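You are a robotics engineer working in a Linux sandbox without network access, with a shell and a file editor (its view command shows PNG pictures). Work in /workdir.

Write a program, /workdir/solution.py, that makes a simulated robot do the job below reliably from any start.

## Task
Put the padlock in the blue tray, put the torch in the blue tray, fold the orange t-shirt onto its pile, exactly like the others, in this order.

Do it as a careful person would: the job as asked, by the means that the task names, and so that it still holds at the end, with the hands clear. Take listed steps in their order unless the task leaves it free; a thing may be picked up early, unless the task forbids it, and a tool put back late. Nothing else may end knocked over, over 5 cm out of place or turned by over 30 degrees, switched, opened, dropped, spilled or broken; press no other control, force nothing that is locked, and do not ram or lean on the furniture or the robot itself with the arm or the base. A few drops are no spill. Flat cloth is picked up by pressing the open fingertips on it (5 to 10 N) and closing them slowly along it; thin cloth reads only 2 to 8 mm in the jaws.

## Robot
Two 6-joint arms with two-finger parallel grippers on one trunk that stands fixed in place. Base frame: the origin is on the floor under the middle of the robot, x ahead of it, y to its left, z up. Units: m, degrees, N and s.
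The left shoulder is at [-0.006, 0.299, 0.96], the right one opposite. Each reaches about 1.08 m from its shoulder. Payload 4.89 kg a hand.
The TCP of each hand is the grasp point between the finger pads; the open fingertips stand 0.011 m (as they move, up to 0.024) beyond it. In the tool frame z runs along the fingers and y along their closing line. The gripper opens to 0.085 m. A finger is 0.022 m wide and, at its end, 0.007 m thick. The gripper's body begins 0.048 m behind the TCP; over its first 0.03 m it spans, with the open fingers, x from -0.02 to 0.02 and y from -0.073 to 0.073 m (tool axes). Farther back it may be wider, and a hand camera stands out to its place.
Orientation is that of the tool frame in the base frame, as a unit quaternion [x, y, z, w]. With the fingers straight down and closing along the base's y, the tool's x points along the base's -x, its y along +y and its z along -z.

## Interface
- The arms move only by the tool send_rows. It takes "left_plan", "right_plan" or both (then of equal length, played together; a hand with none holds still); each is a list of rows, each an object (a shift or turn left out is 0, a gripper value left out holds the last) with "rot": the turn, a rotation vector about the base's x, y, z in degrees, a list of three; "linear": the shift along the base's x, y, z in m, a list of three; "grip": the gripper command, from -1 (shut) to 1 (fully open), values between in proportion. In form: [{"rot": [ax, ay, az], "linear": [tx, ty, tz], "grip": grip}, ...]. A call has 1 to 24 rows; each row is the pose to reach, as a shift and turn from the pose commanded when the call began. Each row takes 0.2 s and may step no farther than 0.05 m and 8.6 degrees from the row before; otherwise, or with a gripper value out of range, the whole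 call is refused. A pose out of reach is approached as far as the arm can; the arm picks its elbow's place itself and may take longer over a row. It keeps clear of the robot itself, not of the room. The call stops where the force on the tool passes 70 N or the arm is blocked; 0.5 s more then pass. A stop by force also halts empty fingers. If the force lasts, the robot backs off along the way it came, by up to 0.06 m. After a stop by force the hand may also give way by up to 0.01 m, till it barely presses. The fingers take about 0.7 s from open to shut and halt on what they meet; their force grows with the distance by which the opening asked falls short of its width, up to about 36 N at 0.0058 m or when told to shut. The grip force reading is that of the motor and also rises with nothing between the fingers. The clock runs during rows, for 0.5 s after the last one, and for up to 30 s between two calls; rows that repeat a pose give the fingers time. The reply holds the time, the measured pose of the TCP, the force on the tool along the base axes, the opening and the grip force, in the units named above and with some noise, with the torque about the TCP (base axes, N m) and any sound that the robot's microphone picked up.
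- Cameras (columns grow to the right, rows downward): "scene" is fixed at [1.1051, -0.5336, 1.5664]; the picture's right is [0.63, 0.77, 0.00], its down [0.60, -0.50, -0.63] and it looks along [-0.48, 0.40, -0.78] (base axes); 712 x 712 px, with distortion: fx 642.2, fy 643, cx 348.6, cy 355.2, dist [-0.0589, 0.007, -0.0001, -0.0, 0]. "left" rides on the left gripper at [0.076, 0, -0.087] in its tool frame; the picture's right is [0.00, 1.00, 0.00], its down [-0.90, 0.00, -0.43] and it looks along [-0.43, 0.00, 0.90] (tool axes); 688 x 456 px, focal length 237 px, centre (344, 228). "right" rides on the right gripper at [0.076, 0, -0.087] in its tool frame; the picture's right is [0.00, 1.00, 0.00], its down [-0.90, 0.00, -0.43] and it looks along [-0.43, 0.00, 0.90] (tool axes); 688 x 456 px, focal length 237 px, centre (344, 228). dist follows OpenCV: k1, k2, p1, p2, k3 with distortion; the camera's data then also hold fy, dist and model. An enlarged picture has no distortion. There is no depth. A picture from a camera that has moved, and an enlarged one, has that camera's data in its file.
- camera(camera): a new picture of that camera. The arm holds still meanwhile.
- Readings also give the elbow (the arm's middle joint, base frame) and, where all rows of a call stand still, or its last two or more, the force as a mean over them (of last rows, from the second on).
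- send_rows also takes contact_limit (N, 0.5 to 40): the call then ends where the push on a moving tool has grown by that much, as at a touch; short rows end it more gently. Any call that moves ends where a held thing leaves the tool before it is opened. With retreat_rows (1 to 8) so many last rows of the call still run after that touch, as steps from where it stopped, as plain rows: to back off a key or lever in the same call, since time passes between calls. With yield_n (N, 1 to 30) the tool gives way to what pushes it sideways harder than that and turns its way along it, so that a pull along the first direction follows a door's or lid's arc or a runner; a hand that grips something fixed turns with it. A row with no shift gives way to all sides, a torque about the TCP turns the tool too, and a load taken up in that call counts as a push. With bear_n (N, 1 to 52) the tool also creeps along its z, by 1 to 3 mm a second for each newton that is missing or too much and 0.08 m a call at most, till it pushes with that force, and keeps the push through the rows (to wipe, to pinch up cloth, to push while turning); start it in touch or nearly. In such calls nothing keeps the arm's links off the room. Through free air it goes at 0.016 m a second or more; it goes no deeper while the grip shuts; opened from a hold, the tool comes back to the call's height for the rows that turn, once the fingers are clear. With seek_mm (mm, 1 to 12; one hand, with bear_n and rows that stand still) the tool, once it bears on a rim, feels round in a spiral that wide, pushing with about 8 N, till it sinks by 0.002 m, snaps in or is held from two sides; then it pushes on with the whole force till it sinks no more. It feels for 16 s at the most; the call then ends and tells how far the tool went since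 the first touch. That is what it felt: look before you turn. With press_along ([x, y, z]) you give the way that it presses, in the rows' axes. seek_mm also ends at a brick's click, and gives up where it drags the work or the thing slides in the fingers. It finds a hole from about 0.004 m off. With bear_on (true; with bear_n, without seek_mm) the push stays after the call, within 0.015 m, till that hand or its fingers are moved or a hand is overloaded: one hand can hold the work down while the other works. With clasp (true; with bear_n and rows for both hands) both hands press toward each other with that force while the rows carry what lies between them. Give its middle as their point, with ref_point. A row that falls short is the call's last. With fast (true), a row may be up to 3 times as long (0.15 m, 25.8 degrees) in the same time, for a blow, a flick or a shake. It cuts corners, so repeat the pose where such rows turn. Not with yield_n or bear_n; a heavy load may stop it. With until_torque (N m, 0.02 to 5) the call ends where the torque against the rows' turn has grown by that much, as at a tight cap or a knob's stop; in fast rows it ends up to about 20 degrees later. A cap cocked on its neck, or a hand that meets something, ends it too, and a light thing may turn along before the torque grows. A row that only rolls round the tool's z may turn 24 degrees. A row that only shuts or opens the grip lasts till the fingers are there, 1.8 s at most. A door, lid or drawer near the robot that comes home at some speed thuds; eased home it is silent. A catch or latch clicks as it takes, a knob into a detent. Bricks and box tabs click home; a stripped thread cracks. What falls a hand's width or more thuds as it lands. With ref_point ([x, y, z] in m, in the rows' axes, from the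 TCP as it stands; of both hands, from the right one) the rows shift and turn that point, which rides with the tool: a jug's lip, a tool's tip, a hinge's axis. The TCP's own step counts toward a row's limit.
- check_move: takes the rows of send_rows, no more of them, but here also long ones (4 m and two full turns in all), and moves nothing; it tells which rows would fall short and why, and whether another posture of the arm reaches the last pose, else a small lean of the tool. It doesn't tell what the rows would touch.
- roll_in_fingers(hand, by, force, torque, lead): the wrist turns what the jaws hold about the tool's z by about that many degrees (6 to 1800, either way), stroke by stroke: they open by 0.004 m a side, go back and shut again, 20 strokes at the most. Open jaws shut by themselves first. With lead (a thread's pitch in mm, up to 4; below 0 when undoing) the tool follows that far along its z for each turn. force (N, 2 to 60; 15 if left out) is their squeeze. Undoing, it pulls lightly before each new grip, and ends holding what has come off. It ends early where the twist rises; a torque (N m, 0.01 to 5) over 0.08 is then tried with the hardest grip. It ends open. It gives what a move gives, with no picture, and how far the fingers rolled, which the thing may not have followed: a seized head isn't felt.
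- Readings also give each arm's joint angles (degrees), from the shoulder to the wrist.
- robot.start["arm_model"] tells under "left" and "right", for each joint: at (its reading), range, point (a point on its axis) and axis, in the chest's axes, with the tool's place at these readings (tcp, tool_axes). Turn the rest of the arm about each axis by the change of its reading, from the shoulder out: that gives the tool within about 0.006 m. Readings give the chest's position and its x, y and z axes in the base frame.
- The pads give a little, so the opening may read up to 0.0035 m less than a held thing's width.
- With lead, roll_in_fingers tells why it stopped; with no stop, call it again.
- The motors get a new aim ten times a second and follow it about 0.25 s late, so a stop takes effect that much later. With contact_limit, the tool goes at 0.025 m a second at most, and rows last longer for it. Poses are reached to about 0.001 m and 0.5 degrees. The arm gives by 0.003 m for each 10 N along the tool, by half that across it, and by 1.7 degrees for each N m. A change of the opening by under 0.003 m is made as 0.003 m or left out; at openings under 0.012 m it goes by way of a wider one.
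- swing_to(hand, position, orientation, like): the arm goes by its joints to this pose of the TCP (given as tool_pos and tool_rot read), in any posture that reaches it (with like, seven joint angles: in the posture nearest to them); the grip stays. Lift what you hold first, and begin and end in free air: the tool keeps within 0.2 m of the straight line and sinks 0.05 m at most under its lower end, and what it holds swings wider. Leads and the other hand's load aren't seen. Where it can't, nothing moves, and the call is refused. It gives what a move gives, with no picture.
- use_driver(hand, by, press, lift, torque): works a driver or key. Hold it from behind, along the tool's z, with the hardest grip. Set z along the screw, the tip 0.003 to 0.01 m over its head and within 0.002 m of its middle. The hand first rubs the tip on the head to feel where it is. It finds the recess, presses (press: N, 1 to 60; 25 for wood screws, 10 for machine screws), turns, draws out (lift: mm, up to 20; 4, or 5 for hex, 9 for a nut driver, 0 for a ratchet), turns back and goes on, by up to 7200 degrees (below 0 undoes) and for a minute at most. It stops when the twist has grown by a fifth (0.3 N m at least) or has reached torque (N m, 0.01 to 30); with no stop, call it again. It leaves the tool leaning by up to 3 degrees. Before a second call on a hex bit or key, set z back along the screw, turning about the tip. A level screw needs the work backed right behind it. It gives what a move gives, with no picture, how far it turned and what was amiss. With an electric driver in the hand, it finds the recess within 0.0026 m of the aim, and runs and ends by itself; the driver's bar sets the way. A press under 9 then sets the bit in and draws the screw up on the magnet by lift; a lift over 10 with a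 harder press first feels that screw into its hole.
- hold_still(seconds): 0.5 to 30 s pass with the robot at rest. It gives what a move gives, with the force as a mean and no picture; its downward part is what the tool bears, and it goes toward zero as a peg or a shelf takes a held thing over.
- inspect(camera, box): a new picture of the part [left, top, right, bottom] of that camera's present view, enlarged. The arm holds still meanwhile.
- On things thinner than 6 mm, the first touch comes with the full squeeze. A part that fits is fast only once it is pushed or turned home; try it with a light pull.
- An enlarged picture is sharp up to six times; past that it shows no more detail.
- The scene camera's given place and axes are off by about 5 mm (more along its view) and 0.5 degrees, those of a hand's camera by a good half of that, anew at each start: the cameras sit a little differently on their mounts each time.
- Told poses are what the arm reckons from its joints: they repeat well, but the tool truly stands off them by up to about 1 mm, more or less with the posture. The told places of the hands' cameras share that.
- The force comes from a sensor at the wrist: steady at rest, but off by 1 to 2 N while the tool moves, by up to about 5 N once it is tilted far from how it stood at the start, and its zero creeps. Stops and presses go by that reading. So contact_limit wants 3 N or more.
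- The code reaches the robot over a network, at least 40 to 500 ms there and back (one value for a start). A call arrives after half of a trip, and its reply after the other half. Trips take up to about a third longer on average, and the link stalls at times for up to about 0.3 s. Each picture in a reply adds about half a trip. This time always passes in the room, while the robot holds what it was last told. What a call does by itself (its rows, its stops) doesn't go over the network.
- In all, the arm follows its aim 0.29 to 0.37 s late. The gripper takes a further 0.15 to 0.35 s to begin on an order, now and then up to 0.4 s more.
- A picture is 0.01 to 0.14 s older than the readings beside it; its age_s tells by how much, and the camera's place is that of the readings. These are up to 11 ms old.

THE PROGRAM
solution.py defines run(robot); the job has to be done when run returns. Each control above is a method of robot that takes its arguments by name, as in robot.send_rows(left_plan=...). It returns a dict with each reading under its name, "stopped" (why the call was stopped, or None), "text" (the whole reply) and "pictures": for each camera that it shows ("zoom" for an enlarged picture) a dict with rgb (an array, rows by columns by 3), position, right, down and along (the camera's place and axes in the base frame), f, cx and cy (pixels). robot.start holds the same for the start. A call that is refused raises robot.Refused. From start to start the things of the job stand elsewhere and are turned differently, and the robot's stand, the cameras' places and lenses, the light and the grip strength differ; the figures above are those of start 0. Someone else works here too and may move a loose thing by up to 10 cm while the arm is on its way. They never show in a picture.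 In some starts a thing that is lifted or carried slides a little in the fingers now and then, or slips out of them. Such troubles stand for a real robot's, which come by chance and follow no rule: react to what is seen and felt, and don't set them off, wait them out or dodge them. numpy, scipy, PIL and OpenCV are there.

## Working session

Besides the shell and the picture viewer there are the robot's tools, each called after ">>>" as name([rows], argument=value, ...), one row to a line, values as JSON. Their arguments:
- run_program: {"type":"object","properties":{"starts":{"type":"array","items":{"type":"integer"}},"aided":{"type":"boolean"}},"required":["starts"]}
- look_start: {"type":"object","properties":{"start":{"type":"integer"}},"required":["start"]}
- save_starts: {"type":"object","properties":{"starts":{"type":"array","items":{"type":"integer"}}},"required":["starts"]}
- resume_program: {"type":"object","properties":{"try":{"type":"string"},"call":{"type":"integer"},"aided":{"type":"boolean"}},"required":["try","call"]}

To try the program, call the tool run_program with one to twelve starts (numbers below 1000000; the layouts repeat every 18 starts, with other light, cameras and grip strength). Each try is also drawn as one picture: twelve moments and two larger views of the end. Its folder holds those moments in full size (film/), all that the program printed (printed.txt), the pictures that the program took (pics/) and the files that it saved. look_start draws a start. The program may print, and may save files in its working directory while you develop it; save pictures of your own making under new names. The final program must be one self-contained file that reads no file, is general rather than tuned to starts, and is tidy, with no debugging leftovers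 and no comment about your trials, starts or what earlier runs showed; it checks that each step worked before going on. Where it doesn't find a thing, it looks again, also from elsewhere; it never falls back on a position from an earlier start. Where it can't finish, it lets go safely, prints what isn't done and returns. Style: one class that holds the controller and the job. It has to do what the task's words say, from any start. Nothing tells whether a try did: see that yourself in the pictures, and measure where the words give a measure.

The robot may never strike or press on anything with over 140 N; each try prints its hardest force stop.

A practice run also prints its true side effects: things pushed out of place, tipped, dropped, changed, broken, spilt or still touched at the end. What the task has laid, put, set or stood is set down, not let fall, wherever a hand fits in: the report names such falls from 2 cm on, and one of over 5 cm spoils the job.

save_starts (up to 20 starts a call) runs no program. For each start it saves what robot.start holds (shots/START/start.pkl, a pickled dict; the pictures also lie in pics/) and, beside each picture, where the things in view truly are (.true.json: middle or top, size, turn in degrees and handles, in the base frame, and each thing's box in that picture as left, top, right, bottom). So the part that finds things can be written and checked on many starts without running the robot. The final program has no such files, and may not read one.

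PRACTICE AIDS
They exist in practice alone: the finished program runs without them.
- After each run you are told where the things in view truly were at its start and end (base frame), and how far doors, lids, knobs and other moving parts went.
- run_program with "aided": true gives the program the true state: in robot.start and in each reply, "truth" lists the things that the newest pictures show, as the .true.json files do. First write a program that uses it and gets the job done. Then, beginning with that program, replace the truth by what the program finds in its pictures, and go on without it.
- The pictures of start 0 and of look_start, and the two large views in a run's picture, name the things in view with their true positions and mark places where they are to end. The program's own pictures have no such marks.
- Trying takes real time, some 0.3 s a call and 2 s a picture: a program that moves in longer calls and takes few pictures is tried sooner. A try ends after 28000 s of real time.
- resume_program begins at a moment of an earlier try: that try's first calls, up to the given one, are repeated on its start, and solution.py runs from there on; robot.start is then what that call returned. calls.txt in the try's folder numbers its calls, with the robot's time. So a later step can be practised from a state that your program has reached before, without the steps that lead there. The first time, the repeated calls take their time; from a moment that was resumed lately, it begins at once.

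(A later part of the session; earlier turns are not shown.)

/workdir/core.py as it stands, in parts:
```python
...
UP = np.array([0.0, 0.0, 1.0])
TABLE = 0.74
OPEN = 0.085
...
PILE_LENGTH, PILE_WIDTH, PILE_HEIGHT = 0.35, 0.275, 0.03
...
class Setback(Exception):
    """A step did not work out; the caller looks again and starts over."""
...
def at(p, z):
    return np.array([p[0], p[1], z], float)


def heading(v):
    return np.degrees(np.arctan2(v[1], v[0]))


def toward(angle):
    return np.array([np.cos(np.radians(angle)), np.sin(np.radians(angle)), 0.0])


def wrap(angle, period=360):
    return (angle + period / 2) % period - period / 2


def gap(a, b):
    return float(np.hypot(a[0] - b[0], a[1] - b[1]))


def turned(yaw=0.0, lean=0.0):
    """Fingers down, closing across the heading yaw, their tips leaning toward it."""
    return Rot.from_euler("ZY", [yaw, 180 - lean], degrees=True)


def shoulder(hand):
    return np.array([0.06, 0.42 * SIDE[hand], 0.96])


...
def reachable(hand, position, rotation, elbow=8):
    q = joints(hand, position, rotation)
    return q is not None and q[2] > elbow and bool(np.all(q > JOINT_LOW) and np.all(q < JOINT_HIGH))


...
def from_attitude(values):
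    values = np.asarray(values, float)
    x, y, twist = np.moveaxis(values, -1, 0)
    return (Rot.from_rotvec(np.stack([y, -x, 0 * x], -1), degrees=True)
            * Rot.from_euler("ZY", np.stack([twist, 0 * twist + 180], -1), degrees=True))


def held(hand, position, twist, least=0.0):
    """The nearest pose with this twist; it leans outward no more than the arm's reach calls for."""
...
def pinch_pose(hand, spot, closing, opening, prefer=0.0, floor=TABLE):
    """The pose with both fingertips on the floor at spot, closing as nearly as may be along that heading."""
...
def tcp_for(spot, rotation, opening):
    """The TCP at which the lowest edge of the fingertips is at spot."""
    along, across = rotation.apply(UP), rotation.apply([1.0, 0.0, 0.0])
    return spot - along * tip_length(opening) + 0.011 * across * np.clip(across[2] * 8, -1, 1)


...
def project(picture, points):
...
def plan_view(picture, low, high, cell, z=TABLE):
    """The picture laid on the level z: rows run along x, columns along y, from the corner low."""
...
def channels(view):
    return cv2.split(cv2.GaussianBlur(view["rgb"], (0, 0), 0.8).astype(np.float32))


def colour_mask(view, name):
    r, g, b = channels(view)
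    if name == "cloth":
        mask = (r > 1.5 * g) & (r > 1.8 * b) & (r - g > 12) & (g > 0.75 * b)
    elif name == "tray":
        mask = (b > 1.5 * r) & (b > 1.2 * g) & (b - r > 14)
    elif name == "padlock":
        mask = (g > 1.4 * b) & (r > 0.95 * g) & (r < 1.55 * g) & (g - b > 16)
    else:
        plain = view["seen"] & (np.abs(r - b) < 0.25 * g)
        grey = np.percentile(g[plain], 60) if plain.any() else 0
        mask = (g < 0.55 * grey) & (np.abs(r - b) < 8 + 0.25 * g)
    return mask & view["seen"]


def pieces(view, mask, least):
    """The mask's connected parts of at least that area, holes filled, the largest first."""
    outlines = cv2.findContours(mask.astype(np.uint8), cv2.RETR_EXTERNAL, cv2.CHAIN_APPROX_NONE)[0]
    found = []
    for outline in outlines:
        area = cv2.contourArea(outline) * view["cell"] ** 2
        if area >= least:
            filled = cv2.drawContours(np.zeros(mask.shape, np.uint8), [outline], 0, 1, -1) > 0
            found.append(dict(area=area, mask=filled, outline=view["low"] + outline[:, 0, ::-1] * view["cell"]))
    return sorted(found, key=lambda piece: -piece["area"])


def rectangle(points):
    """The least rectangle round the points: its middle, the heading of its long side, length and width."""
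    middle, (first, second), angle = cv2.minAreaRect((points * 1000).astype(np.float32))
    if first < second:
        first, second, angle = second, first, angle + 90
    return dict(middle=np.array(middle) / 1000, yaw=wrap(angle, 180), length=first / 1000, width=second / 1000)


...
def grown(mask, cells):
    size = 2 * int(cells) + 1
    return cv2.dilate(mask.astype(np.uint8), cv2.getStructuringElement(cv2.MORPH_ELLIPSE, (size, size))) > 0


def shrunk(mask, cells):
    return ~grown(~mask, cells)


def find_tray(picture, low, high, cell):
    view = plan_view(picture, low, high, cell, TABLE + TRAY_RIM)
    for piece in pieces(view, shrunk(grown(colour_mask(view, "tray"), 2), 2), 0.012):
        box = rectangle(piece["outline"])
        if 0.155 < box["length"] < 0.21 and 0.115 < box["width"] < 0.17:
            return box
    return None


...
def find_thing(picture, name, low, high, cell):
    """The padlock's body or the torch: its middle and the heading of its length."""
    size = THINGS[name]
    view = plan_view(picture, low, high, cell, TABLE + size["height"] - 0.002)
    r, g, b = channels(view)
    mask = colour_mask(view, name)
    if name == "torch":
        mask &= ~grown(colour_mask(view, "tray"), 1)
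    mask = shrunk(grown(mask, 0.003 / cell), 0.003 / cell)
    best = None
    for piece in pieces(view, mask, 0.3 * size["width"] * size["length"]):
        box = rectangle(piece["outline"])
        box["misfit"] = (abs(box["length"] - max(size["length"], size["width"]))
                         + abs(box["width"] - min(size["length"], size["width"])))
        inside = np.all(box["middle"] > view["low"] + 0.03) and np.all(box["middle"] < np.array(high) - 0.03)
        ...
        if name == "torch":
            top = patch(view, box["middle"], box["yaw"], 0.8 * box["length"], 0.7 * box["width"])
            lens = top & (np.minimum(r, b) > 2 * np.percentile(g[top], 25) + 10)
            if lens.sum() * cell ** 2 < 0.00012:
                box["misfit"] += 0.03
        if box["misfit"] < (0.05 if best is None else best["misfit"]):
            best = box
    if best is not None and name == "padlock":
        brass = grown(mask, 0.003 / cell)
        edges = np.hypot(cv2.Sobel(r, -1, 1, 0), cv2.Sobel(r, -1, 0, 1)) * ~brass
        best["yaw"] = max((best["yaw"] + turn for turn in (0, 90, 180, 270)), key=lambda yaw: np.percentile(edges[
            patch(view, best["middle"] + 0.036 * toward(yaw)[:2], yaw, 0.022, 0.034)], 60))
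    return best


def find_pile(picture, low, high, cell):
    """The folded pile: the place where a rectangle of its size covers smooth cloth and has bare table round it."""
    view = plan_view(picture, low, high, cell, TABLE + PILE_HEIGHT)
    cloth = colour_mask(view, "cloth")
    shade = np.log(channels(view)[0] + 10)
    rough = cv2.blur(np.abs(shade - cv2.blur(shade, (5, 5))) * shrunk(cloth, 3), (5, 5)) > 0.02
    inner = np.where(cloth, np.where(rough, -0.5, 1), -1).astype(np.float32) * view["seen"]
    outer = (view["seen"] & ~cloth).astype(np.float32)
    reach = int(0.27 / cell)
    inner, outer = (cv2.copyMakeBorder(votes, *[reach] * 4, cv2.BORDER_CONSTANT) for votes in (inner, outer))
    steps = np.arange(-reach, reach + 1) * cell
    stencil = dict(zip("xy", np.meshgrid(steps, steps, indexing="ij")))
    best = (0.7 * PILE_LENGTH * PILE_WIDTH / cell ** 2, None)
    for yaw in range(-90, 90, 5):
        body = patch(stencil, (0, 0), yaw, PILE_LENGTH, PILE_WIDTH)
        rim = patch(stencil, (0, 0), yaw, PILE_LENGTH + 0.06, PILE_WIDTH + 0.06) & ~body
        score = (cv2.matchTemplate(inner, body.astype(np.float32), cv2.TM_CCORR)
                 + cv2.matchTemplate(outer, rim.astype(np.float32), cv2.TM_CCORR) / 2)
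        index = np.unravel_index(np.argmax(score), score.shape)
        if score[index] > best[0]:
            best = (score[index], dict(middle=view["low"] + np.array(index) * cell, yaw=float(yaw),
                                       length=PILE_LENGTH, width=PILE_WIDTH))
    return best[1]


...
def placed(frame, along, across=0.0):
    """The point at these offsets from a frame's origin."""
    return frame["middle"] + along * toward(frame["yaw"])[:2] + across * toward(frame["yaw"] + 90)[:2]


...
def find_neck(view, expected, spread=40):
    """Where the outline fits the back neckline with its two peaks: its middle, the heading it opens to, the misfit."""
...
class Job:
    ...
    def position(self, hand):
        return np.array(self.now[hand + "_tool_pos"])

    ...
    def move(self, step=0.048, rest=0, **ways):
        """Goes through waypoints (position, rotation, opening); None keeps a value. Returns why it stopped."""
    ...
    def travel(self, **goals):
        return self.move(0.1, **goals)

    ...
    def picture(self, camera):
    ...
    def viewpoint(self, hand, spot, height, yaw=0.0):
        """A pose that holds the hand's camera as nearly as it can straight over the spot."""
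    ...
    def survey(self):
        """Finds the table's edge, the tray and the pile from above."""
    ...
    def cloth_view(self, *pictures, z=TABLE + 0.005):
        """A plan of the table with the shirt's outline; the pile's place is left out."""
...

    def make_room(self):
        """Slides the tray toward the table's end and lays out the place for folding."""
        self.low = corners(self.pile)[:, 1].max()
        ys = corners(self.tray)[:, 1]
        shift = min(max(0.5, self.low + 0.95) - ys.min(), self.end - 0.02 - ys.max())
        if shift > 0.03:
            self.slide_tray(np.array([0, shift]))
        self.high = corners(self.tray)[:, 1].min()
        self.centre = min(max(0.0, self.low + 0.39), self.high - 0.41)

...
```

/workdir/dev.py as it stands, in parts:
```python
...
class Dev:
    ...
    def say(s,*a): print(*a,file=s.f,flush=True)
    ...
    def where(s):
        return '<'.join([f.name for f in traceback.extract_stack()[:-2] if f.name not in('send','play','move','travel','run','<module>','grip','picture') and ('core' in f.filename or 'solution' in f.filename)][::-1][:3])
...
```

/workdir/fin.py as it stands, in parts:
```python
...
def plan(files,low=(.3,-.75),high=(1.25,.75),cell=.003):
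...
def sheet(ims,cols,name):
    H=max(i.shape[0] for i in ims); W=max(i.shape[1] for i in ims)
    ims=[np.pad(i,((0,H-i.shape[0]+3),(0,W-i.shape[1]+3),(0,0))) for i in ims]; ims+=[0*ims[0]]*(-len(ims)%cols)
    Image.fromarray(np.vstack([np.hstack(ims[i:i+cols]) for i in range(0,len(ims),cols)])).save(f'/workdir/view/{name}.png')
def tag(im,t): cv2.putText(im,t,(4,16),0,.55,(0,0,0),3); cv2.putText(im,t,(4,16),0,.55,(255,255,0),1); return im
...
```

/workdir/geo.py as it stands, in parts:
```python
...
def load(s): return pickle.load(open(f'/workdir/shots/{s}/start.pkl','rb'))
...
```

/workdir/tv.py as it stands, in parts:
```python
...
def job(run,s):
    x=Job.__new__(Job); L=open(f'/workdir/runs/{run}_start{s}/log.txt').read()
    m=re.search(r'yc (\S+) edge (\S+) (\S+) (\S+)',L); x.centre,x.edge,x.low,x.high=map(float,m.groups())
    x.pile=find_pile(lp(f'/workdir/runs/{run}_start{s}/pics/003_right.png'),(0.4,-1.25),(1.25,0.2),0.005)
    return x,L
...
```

View /workdir/view/a.png

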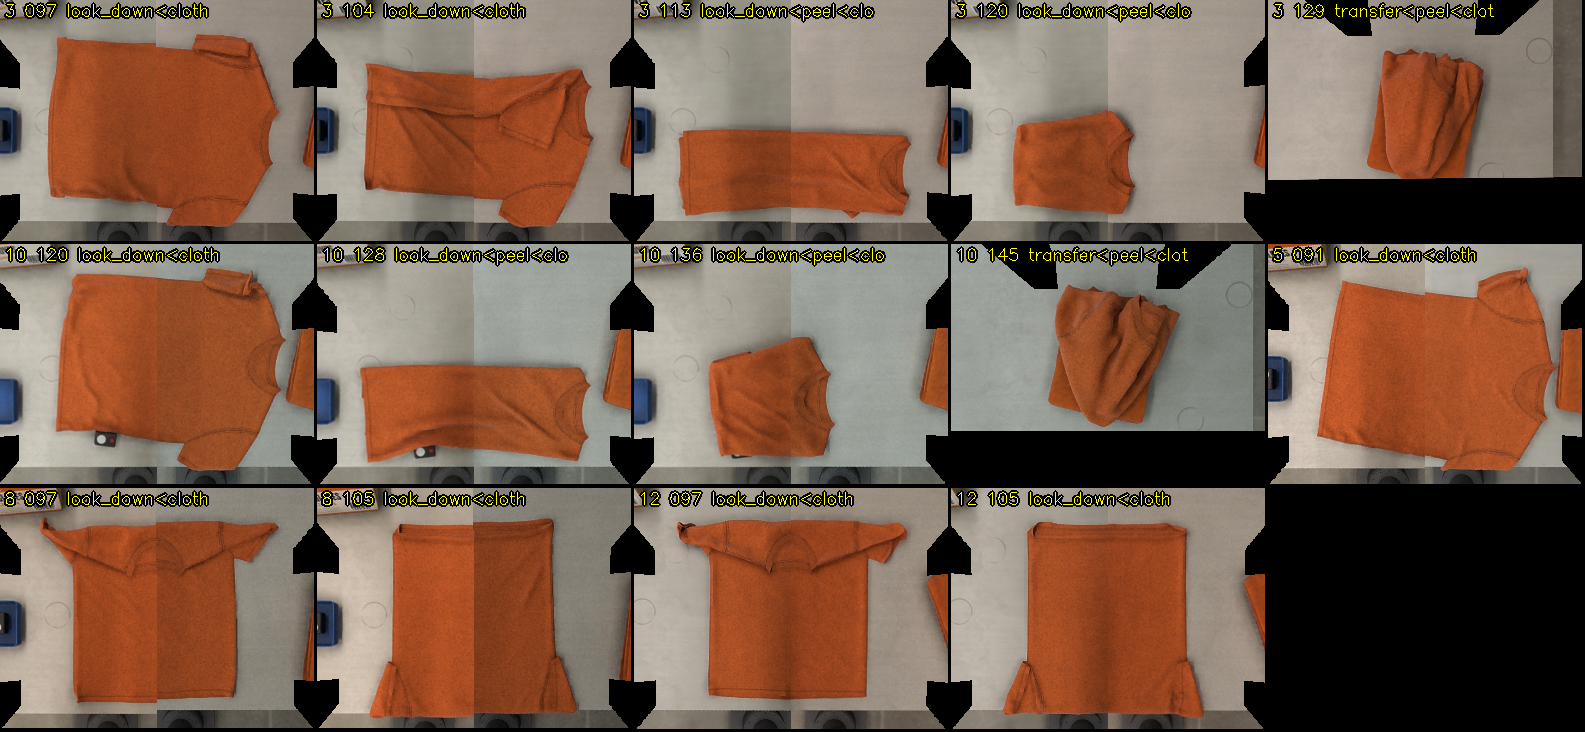

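View /workdir/view/b.png

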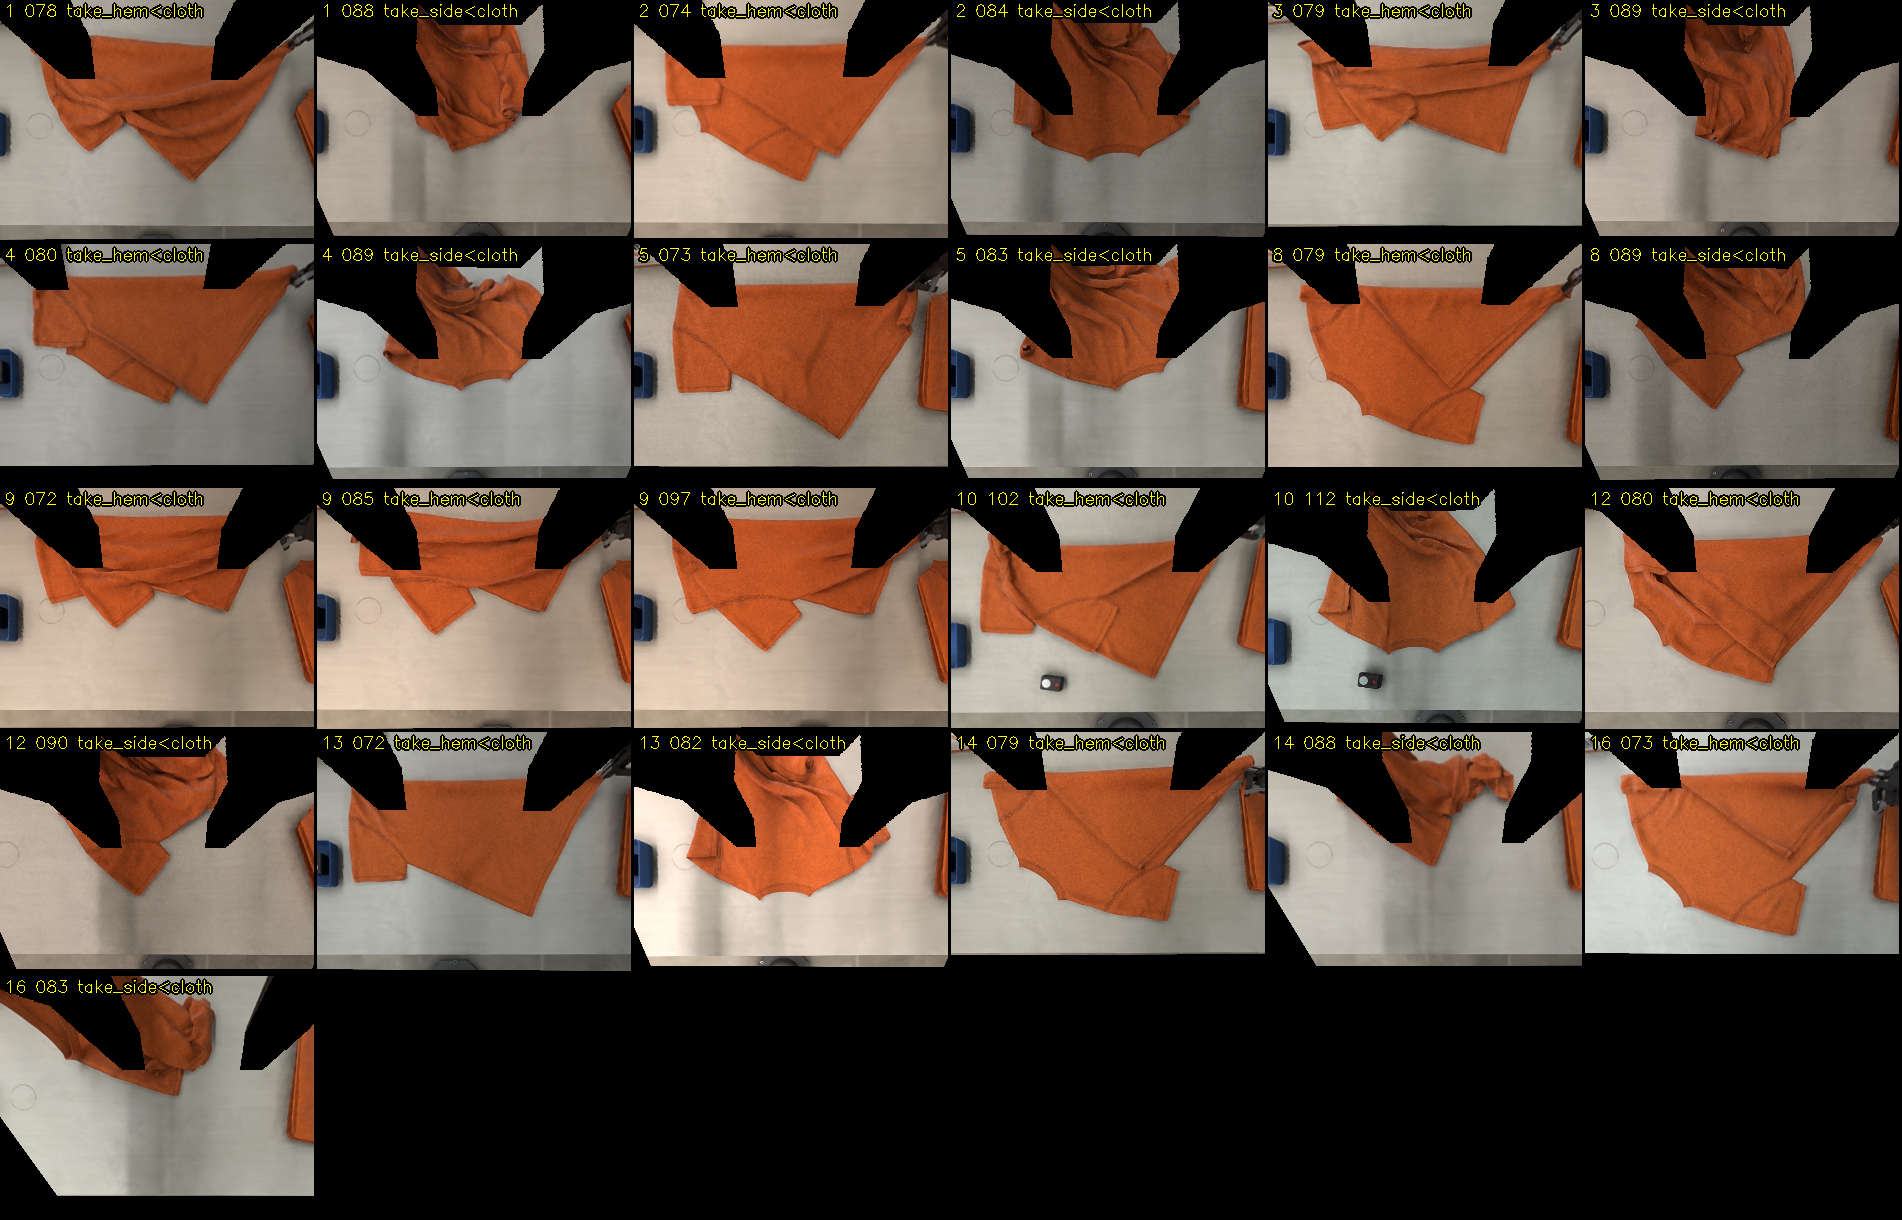

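```bash
cd /workdir; cp solution.py exp008.py; cp core.py core_008.py; grep -v '^\[' runs/008_start5/log.txt | tail -8 | cut -c1-250; python3 - <<'E'
import json,glob
for s in (1,2,3,4,10):
    for f in sorted(glob.glob(f'shots/{s}/pics/*.true.json')):
        T=json.load(open(f)); T=T if isinstance(T,list) else T.get('things',T)
        for t in T:
            if 'folded' in t['name']: print(s,f[-20:],{k:v for k,v in t.items() if k not in('box','name')})
E
cat > solution.py <<'E'
import sys; sys.path.insert(0,'/workdir')
from dev import *
class X(Dev,Job): pass
def run(robot):
    x=X(robot); pics=x.survey(); p=x.pile=find_pile(pics['right'],(0.4,-1.25),(1.25,0.2),0.005); x.say(p)
    a=at(placed(p,0,-.175),TABLE+.004); R=turned(p['yaw']+90,0)
    pos,R=pinch_pose('right',a,p['yaw'],.085,90,TABLE+.004)
    x.travel(right=[(pos+.1*UP,R,.085),(pos+.03*UP,),(pos,)],rest=1)
    x.move(right=(pos+.09*toward(p['yaw']+90),),contact_limit=12)
    x.travel(right=[(x.position('right')-.01*toward(p['yaw']+90)+.02*UP,),x.viewpoint('right',p['middle'],.45)],rest=1); x.picture('right')
    print(open('log.txt').read())
E
```

```text
   pic 073_left.png take_hem<cloth [[0.531, -0.145, 0.742], [0.883, -0.361, 0.752], [0.757, -0.018, 0.751], [0.698, 0.338, 0.75]] [0.944, 0.289, 0.742] 0.66
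     !! ["stopped in row 2 (right hand): the force on the tool changed by as much as was asked; the commanded pose now lies on the row's line, as far along as the tool got"]
   pic 083_right.png take_side<cloth [[0.99, 0.25, 1.05], [1.011, -0.015, 0.756], [0.915, -0.246, 0.742], [0.776, 0.255, 0.753]] [0.72, -0.084, 0.742] 0.48
     !! ["stopped in row 1 (right hand): the force on the tool changed by as much as was asked; the commanded pose now lies on the row's line, as far along as the tool got"]
   pic 091_left.png look_down<cloth [[1.016, 0.246, 0.742], [0.555, 0.323, 0.753], [0.424, -0.165, 0.646], [1.023, -0.295, 0.761]] [0.675, -0.351, 0.742] 0.93
   pic 092_right.png look_down<cloth [[1.016, 0.246, 0.742], [0.555, 0.323, 0.753], [0.424, -0.165, 0.646], [1.023, -0.295, 0.761]] [0.675, -0.351, 0.742] 0.93
NECK {'middle': array([ 0.6765    , -0.34577097]), 'yaw': -100.0, 'misfit': 0.0052473765397913165, 'c': 0.04202684194159643}
NONECK
```

>>> run_program(starts=[2], aided=true)

```text
start 2: the program ran to its end; ended at 13 s after 7 calls; force stops 0; side effects: crew pile was pushed out of place; picture: runs/009_start2/film.png
truly, at the start (base frame, m): padlock middle [0.595, 0.281, 0.749], turned -47.0 degrees; blue tray inside top [0.77, 0.2, 0.744], turned -90.0 degrees; torch middle [0.712, 0.032, 0.754], turned -24.0 degrees; orange t-shirt middle [0.809, -0.181, 0.781], its own corners (two of the hem, then the upper outer ends) [[0.687, -0.105, 0.742], [0.813, -0.163, 0.741], [0.706, -0.234, 0.743], [0.761, -0.087, 0.741]], the middle of its top edge [0.942, -0.224, 0.749], 13% lying open; blue tray middle [0.77, 0.2, 0.757], turned -90.0 degrees
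truly, at the end (base frame, m): padlock middle [0.595, 0.281, 0.749], turned -47.0 degrees; blue tray inside top [0.77, 0.2, 0.744], turned -90.0 degrees; torch middle [0.712, 0.032, 0.754], turned -24.0 degrees; orange t-shirt middle [0.809, -0.181, 0.781], its own corners (two of the hem, then the upper outer ends) [[0.687, -0.105, 0.742], [0.813, -0.163, 0.741], [0.706, -0.234, 0.743], [0.761, -0.087, 0.741]], the middle of its top edge [0.942, -0.224, 0.749], 13% lying open; folded orange t-shirt middle [0.734, -0.662, 0.769], turned -72.0 degrees; folded orange t-shirt middle [0.738, -0.669, 0.749], turned -74.0 degrees
[    1] t=1.6 survey n=4 | l [0.6, 0.3, 1.33] F[0.5, 0.0, -0.5] w85.1 | r [0.6, -0.5, 1.33] F[-0.5, 0.1, 0.2] w85.1
   pic 002_left.png survey [[0.687, -0.105, 0.742], [0.813, -0.163, 0.741], [0.706, -0.234, 0.743], [0.761, -0.087, 0.741]] [0.942, -0.224, 0.749] 0.13
   pic 003_right.png survey [[0.687, -0.105, 0.742], [0.813, -0.163, 0.741], [0.706, -0.234, 0.743], [0.761, -0.087, 0.741]] [0.942, -0.224, 0.749] 0.13
{'middle': array([ 0.75 , -0.735]), 'yaw': 15.0, 'length': 0.35, 'width': 0.275}
[    7] t=5.5  n=10 | r [0.795, -0.904, 0.754] F[0.2, 0.1, 0.1] w85.1
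[   16] t=10.1  n=2 | r [0.772, -0.817, 0.754] F[0.6, -1.6, 0.6] w85.1
[   20] t=12.8  n=8 | r [0.807, -0.726, 1.102] F[-0.2, 0.3, -0.7] w85.1
   pic 009_right.png  [[0.687, -0.105, 0.742], [0.813, -0.163, 0.741], [0.706, -0.234, 0.743], [0.761, -0.087, 0.741]] [0.942, -0.224, 0.749] 0.13
```

```bash
cd /workdir; cat > z.py <<'E'
"""z.py name cols cell run:start:pic,pic ... : zoomed plan views round the shirt"""
from fin import *
ims=[]; cell=float(sys.argv[3])
for a in sys.argv[4:]:
    run,s,ns=a.split(':'); fs=[glob.glob(f'runs/{run}_start{s}/pics/{int(n):03d}_*.png')[0] for n in ns.split(',')]
    lo,hi=(.35,-.8),(1.2,.8); im=plan(fs,lo,hi,.005)[::-1,::-1].astype(float); m=(im[...,0]>1.6*im[...,1])&(im[...,0]>40)
    lab,n=ndimage.label(m); c=np.mean([lp(f)['position'][:2] for f in fs],0)
    k=max(range(1,n+1),key=lambda k:(lab==k).sum()/(1+30*gap(np.array(lo)+np.argwhere(lab==k).mean(0)*.005,c)**2)); P=np.array(lo)+np.argwhere(lab==k)*.005
    ims.append(tag(plan(fs,P.min(0)-.03,P.max(0)+.03,cell),a))
sheet(ims,int(sys.argv[2]),sys.argv[1])
E
grep -o 'pic [0-9]*_[a-z]*.png [a-z_<]*' runs/008_start4/log.txt | tail -14 | tr '\n' ';'; python3 z.py a 3 .0014 008:4:105,106 008:4:111,112 008:4:124,125 008:13:97,98 008:13:103,104 008:13:109,110 008:2:118,119 008:3:120,121 008:1:137,138
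```

```text
pic 080_left.png take_hem<cloth;pic 089_right.png take_side<cloth;pic 097_left.png look_down<cloth;pic 098_right.png look_down<cloth;pic 105_left.png look_down<cloth;pic 106_right.png look_down<cloth;pic 111_left.png look_down<cloth;pic 112_right.png look_down<cloth;pic 116_left.png look_down<shift<cloth;pic 118_right.png look_down<shift<cloth;pic 124_left.png look_down<half<cloth;pic 125_right.png look_down<half<cloth;pic 130_scene.png transfer<half<cloth;pic 133_right.png transfer<half<cloth;
```

View /workdir/view/a.png

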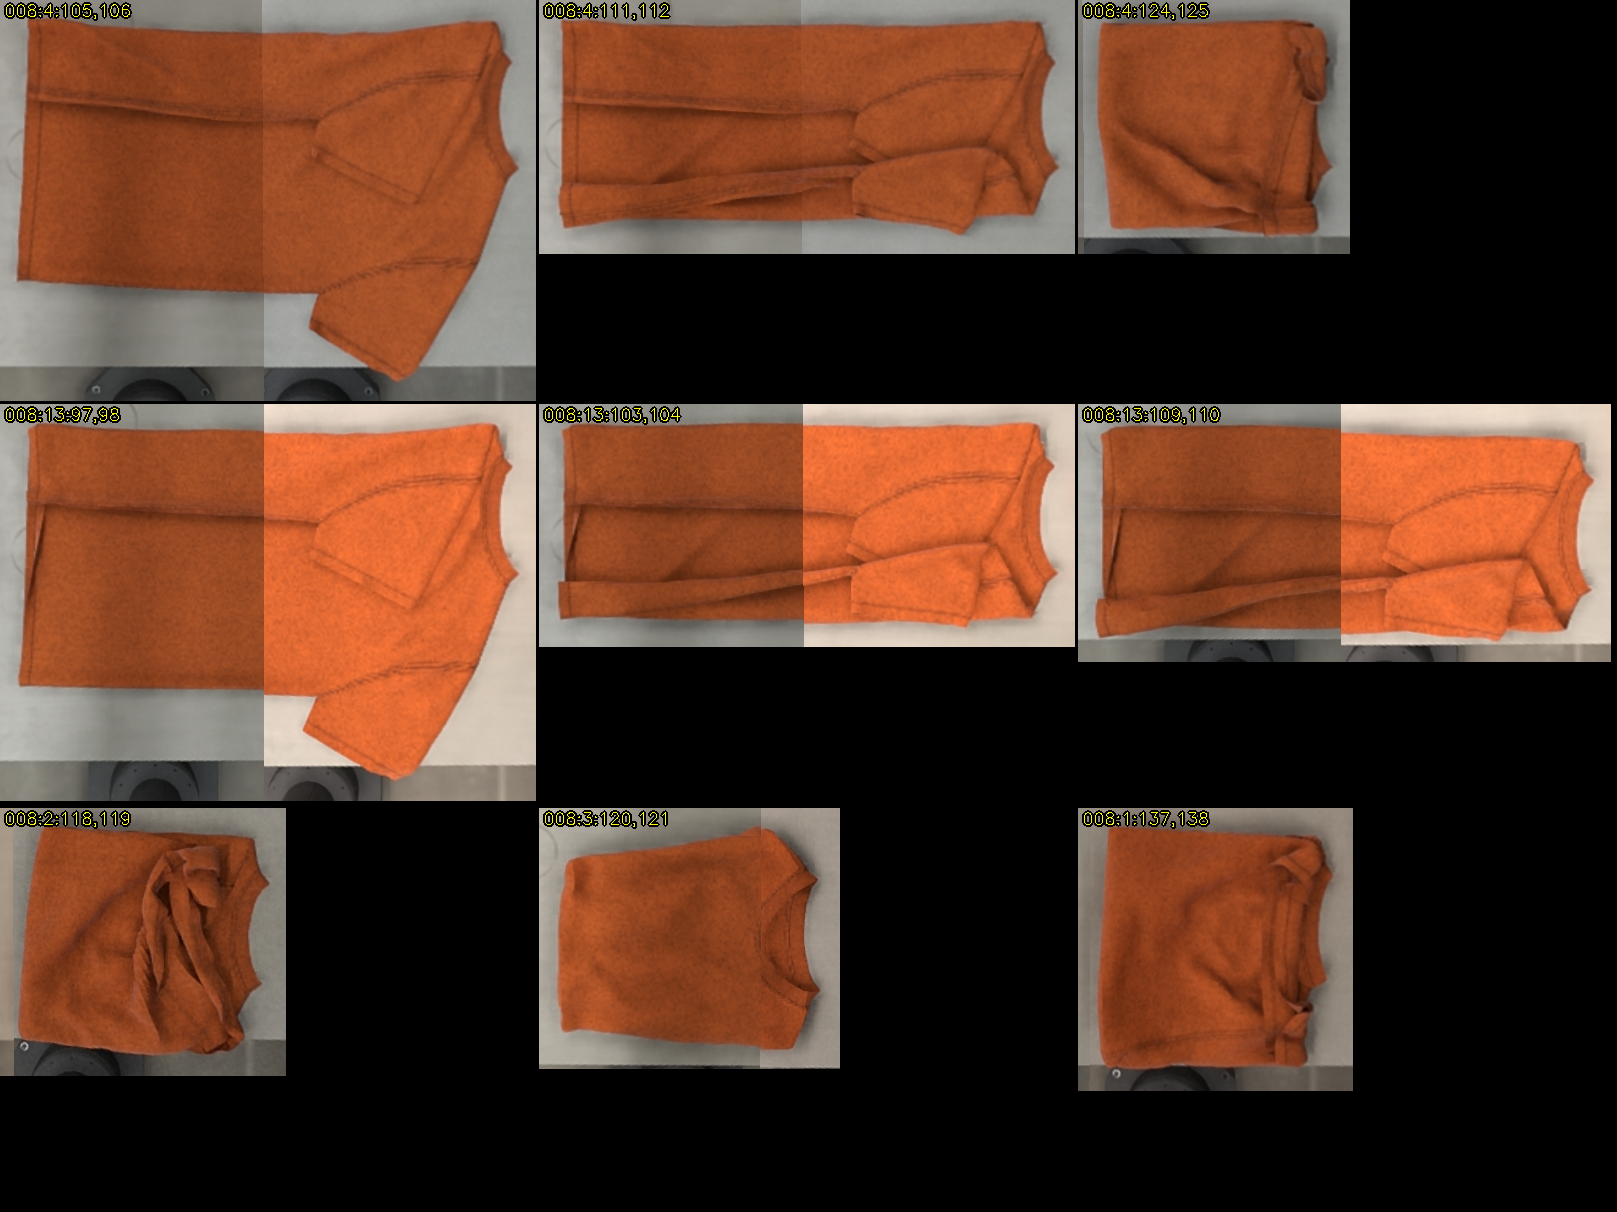

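```bash
cd /workdir; grep 'pic.*pick_up' runs/008_start10/log.txt | cut -c1-50; for s in 1 2 3 4 5 10 13; do echo $s $(grep 'stretch' runs/008_start$s/log.txt | python3 -c "
import sys,re,numpy as np
for l in sys.stdin:
    a,b=[np.array(eval(q)) for q in re.findall(r'\| [lr] (\[.*?\])',l)]; print(round(np.linalg.norm(a-b),3),end=' ')"); done
python3 - <<'E'
from tv import *
ims=[]
for s,n in ((2,93),(4,98),(13,91),(10,121),(5,92),(3,105),(3,98),(2,100)):
    x,L=job('008',s); p=lp(glob.glob(f'runs/008_start{s}/pics/{n:03d}*.png')[0]); v=x.cloth_view(p); k=find_neck(v,-90)
    a,b=np.meshgrid(np.arange(.05,-.14,-.0006),np.arange(.16,-.16,-.0008),indexing='ij')
    pts=placed(k,a[...,None],b[...,None]); px_=project(p,np.dstack([pts,0*a+.745])).astype(np.float32)
    im=cv2.remap(p['rgb'],px_,None,cv2.INTER_CUBIC)[...,0].astype(float); m=np.median(im[150:]); im=np.clip((im/m-.7)/.45,0,1)*255
    ims.append(tag(np.dstack([im]*3).astype(np.uint8),f'{s} {n}'))
f=re.findall(r'pic (\S+) pick_up',open('runs/008_start10/log.txt').read())
for q in f[1:4]: ims.append(cv2.resize(lp('runs/008_start10/pics/'+q)['rgb'],(400,265)))
sheet(ims,4,'a')
E
```

```text
   pic 010_left.png pick_up<put_in_tray<rigid [[0.
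   pic 030_left.png pick_up<put_in_tray<rigid [[0.
   pic 042_left.png pick_up<put_in_tray<rigid [[0.
   pic 053_left.png pick_up<put_in_tray<rigid [[0.
   pic 064_left.png pick_up<put_in_tray<rigid [[0.
1 0.746 0.47 0.559
2 0.747 0.399 0.563
3 0.696 0.336 0.574
4 0.734 0.412 0.59
5 0.68 0.476 0.596
10 0.692 0.465 0.545
13 0.725 0.452 0.586
```

View /workdir/view/a.png

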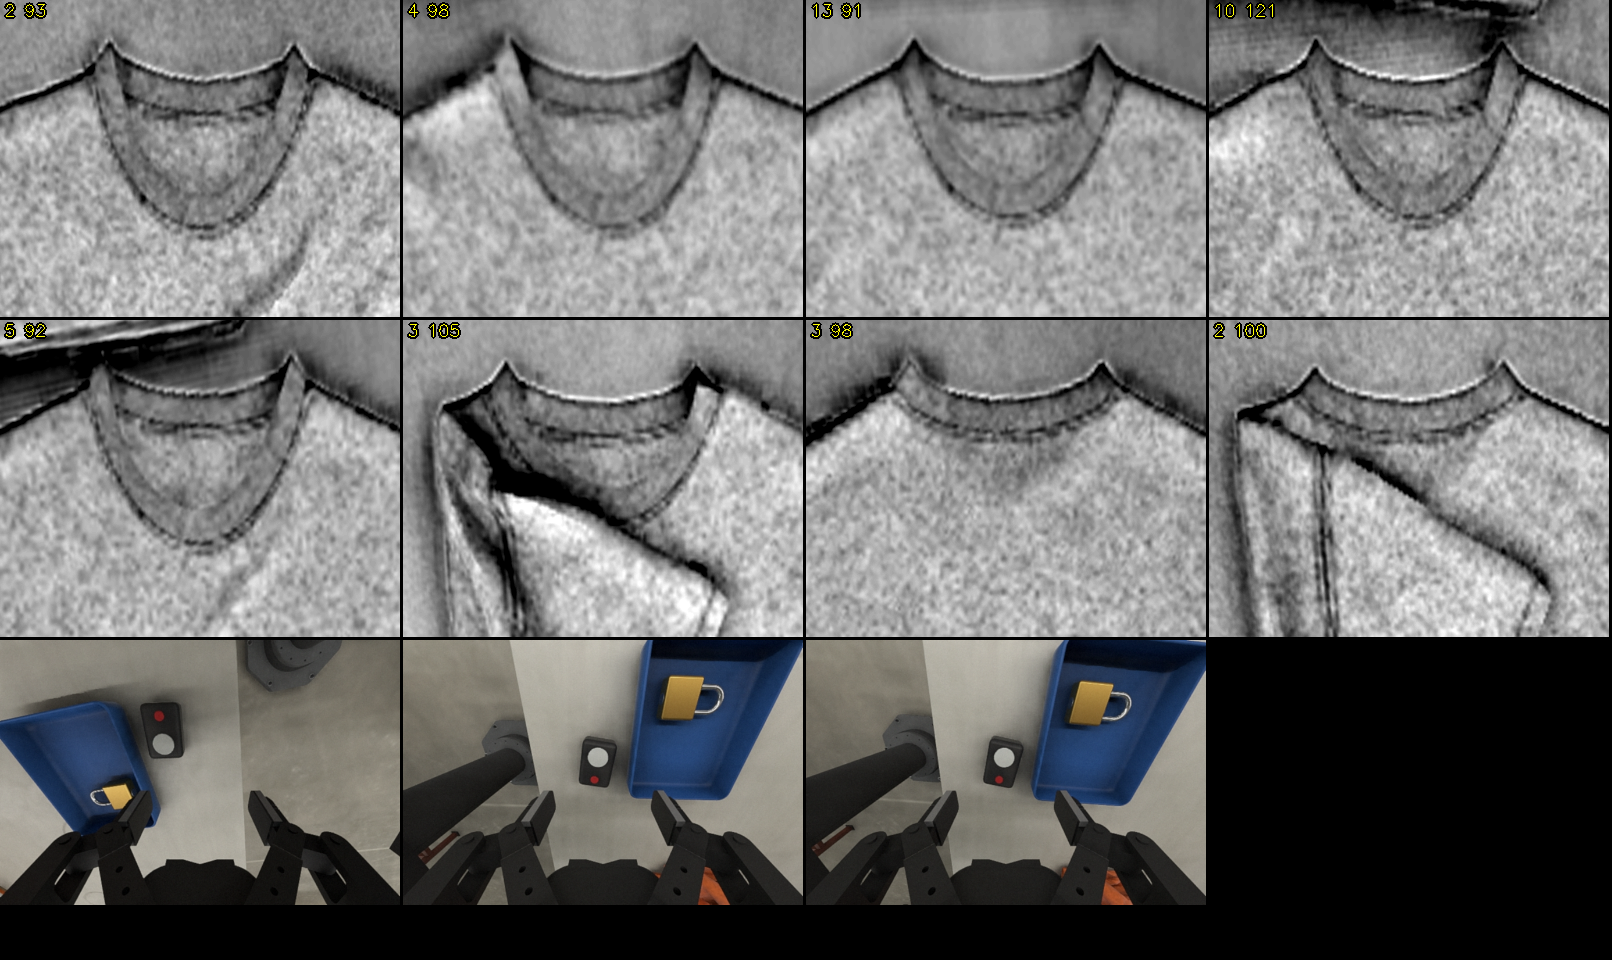

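```bash
cd /workdir; python3 - <<'E'
from tv import *
ims=[]
L=open('runs/008_start10/log.txt').read()
for q,w in re.findall(r'pic (\S+) (pick_up|look_closely|search)',L)[3:]:
    p=lp('runs/008_start10/pics/'+q); m=np.array([.51,.245 if int(q[:3])>30 else .304])
    r=.15 if w=='pick_up' else .22
    t=find_thing(p,'torch',m-r,m+r,.001); print(q,w,t and (t['middle'].round(3),round(t['yaw']),round(t['misfit'],3)),end=' | ')
    if w=='pick_up' or t is None:
        v=plan_view(p,m-.15,m+.15,.001,TABLE+.026); k=colour_mask(v,'torch'); im=v['rgb'].copy(); im[k]=(255,0,255); im[~v['seen']]//=3; ims.append(tag(im,q))
sheet(ims[:10],5,'a')
E
```

```text
025_left.png look_closely None | 028_left.png look_closely (array([0.509, 0.303]), 81, 0.002) | 030_left.png pick_up None | 032_left.png search (array([0.548, 0.251]), 82, 0.018) | 035_left.png search (array([0.549, 0.251]), 83, 0.019) | 037_left.png look_closely (array([0.548, 0.251]), -90, 0.019) | 039_left.png look_closely (array([0.553, 0.246]), -7, 0.034) | 042_left.png pick_up (array([0.553, 0.256]), 84, 0.02) | 044_left.png search (array([0.549, 0.251]), 84, 0.019) | 046_left.png search (array([0.549, 0.25 ]), 83, 0.02) | 048_left.png look_closely (array([0.55, 0.25]), -7, 0.019) | 051_left.png look_closely (array([0.548, 0.249]), -2, 0.024) | 053_left.png pick_up (array([0.549, 0.257]), -88, 0.023) | 055_left.png search (array([0.549, 0.251]), 82, 0.019) | 057_left.png search (array([0.549, 0.251]), 84, 0.02) | 060_left.png look_closely (array([0.548, 0.251]), -90, 0.019) | 062_left.png look_closely (array([0.549, 0.249]), -3, 0.026) | 064_left.png pick_up None | 066_left.png search (array([0.549, 0.251]), 84, 0.019) | 069_left.png search (array([0.549, 0.251]), 84, 0.02) | 071_left.png look_closely (array([0.549, 0.251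]), -5, 0.019) | 073_left.png look_closely (array([0.548, 0.249]), -1, 0.024) | 
```

View /workdir/view/a.png

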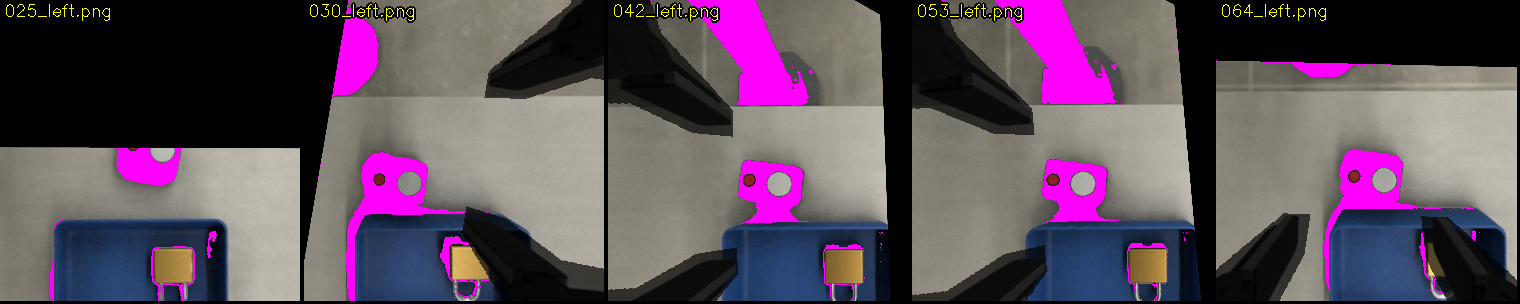

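```bash
cd /workdir; python3 - <<'E'
s=open('core.py').read()
old=s[s.index("def colour_mask(view, name):"):s.index("def pieces(")]
new='''def colour_mask(view, name, darkness=0.55):
    r, g, b = channels(view)
    if name == "cloth":
        mask = (r > 1.5 * g) & (r > 1.8 * b) & (r - g > 12) & (g > 0.75 * b)
    elif name == "tray":
        mask = (b > 1.5 * r) & (b > 1.2 * g) & (b - r > 14)
    elif name == "padlock":
        mask = (g > 1.4 * b) & (r > 0.95 * g) & (r < 1.55 * g) & (g - b > 16)
    else:
        plain = view["seen"] & (np.abs(r - b) < 0.25 * g)
        grey = np.percentile(g[plain], 60) if plain.any() else 0
        mask = (g < darkness * grey) & (np.abs(r - b) < 8 + 0.25 * g) & ~grown(colour_mask(view, "tray"), 1)
    return mask & view["seen"]


'''
s=s.replace(old,new)
old=s[s.index('    mask = colour_mask(view, name)\n    if name == "torch"'):s.index('        box = rectangle(piece["outline"])\n        box["misfit"]')]
new='''    masks = [shrunk(grown(colour_mask(view, name, darkness), 0.003 / cell), 0.003 / cell)
             for darkness in ((0.55, 0.44, 0.35, 0.28) if name == "torch" else (None,))]
    best = None
    for piece in (piece for mask in masks for piece in pieces(view, mask, 0.3 * size["width"] * size["length"])):
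'''
s=s.replace(old,new).replace("brass = grown(mask, 0.003 / cell)","brass = grown(masks[0], 0.003 / cell)")
s=s.replace("def find_pile(picture, low, high, cell):","def find_pile(picture, low, high, cell, yaws=range(-90, 90, 5), height=PILE_HEIGHT):").replace("view = plan_view(picture, low, high, cell, TABLE + PILE_HEIGHT)","view = plan_view(picture, low, high, cell, TABLE + height)").replace("for yaw in range(-90, 90, 5):\n        body","for yaw in yaws:\n        body")
s=s.replace('''    def make_room(self):''','''    def look_at_pile(self, guess, height=PILE_HEIGHT):
        self.travel(right=self.viewpoint("right", guess["middle"], 0.46), rest=1)
        picture = self.picture("right")
        low, high = guess["middle"] - 0.4, guess["middle"] + 0.4
        rough = find_pile(picture, low, high, 0.005, guess["yaw"] + np.arange(-45, 46, 5), height)
        if rough is None:
            raise Setback("the pile is not to be seen")
        self.pile = find_pile(picture, low, high, 0.0025, rough["yaw"] + np.arange(-4, 5), height) or rough

    def slide_pile(self, goal, loaded):
        """Slides the pile along an arc: by pressing on its top, or by pushing its side once the shirt is on it."""
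        pile, turn = self.pile, goal["yaw"] - self.pile["yaw"]
        course = heading(goal["middle"] - pile["middle"]) - pile["yaw"] - turn / 2
        length = gap(goal["middle"], pile["middle"]) / np.sinc(turn / 360)
        turn = np.clip(turn, -125 * length, 125 * length)
        slant = wrap(course, 90)
        if loaded and abs(slant) > 28:
            length *= np.cos(np.radians(slant)) / np.cos(np.radians(28))
            course, slant = course - slant + 28 * np.sign(slant), 28 * np.sign(slant)
        contact = -0.045 * np.radians(turn) / length * toward(course + 90)[:2]
        twist = heading(at(pile["middle"] + goal["middle"], 0) / 2 - shoulder("right")) - turn / 2
        if loaded:
            normal, half = toward(course - slant)[:2], np.array([PILE_LENGTH, PILE_WIDTH]) / 2
            contact -= toward(course)[:2] * (contact @ normal + half @ np.abs(normal)) / np.cos(np.radians(slant))
            contact = np.where(np.abs(normal) > 0.5, contact - 0.011 * normal, np.clip(contact, 0.06 - half, half - 0.06))
            twist += wrap(pile["yaw"] + course - slant - twist, 180)
        shares = np.linspace(0, 1, 9)
        frames = [dict(yaw=pile["yaw"] + share * turn, middle=pile["middle"] + share * length * np.sinc(share * turn / 360)
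                       * toward(pile["yaw"] + course + share * turn / 2)[:2]) for share in shares]
        spots = [at(placed(frame, *contact), TABLE + (0.004 if loaded else PILE_HEIGHT)) for frame in frames]
        outward = heading(spots[4] - shoulder("right")) - turn / 2
        for lean in range(0, 40, 3):
            rotations = [from_attitude([*lean * toward(outward + share * turn)[:2], twist + share * turn]) for share in shares]
            way = [(tcp_for(spot, rotation, OPEN) + 0.046 * abs(rotation.apply([0, 1.0, 0])[2]) * UP, rotation)
                   for spot, rotation in zip(spots, rotations)]
            if all(reachable("right", *pose, 16) for pose in way):
                break
        else:
            raise Setback("the pile is out of reach")
        behind = -0.025 * toward(pile["yaw"] + course - slant) if loaded else 0.006 * UP
        self.travel(right=[(way[0][0] + behind + 0.08 * UP, way[0][1], OPEN), (way[0][0] + behind + 0.02 * UP,), (way[0][0] + behind,)])
        if loaded:
            self.move(0.025, right=way)
        else:
            self.move(right=way[0], bear_n=10, rest=5)
            sunk = (self.position("right") - way[0][0]) * UP
            self.move(0.025, right=[(position + sunk, rotation) for position, rotation in way[1:]], bear_n=10)
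        behind = -0.015 * toward(pile["yaw"] + turn + course - slant) if loaded else 0.01 * UP
        here = self.position("right") + behind
        self.travel(right=[(here,), held("right", here + 0.09 * UP, self.twist("right"))])
        return frames[-1]

    def make_room(self):''')
open('core.py','w').write(s)
E
python3 - <<'E'
import sys; sys.path.insert(0,'/workdir')
from tv import *
L=open('/workdir/runs/008_start10/log.txt').read()
for q,w in re.findall(r'pic (\S+) (pick_up|look_closely|search)',L)[4:]:
    p=lp('/workdir/runs/008_start10/pics/'+q); m=np.array([.54,.25 if int(q[:3])>28 else .304])
    r=.15 if w=='pick_up' else .22
    t=find_thing(p,'torch',m-r,m+r,.001); print(q[:3],t and (*t['middle'].round(3).tolist(),round(t['yaw']),round(t['misfit'],3)),end=' | ')
E
cat > solution.py <<'E'
import sys; sys.path.insert(0,'/workdir')
from dev import *
class X(Dev,Job): pass
def run(robot):
    x=X(robot); pics=x.survey(); p=x.pile=find_pile(pics['right'],(0.4,-1.25),(1.25,0.2),0.005)
    def rep(t): print(t,x.pile['middle'].round(3),x.pile['yaw'],'| true',[(q['middle'],q.get('turn')) for q in x.tr if 'folded' in q['name']][:1])
    nt=x.note
    def note(o):
        nt(o)
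        if o.get('truth'): x.tr=o['truth']
    x.note=note
    x.look_at_pile(p); home=x.pile; rep('home')
    d={0:(-.0,.2,-22),2:(-.05,.2,0),14:(-.15,.0,0),4:(-.12,.1,-10)}[x.no]
    goal=dict(middle=home['middle']+d[:2],yaw=home['yaw']+d[2]); print(goal)
    for loaded,g in ((False,goal),(True,home)):
        for k in range(3):
            if gap(x.pile['middle'],g['middle'])<.015: break
            f=x.slide_pile(g,loaded); print('  aimed',f['middle'].round(3),round(f['yaw'])); x.look_at_pile(f); rep(loaded)
    print(''.join(l[:150]+'\n' for l in open('log.txt').read().split('\n') if 'slide_pile' in l or '!!' in l)[:900])
E
```

```text
028 (0.509, 0.303, 81, 0.002) | 030 (0.539, 0.243, 81, 0.01) | 032 (0.542, 0.252, 83, 0.005) | 035 (0.542, 0.251, 84, 0.005) | 037 (0.544, 0.251, 81, 0.003) | 039 (0.54, 0.25, 82, 0.005) | 042 (0.543, 0.256, 83, 0.006) | 044 (0.542, 0.251, 83, 0.006) | 046 (0.542, 0.251, 83, 0.005) | 048 (0.545, 0.251, 83, 0.011) | 051 (0.542, 0.25, 83, 0.008) | 053 (0.543, 0.257, 83, 0.002) | 055 (0.542, 0.252, 84, 0.006) | 057 (0.542, 0.252, 83, 0.005) | 060 (0.546, 0.251, 76, 0.003) | 062 (0.541, 0.25, 83, 0.007) | 064 (0.535, 0.247, 82, 0.012) | 066 (0.542, 0.251, 83, 0.005) | 069 (0.542, 0.251, 83, 0.005) | 071 (0.546, 0.251, 84, 0.013) | 073 (0.542, 0.249, 83, 0.008) | 
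```

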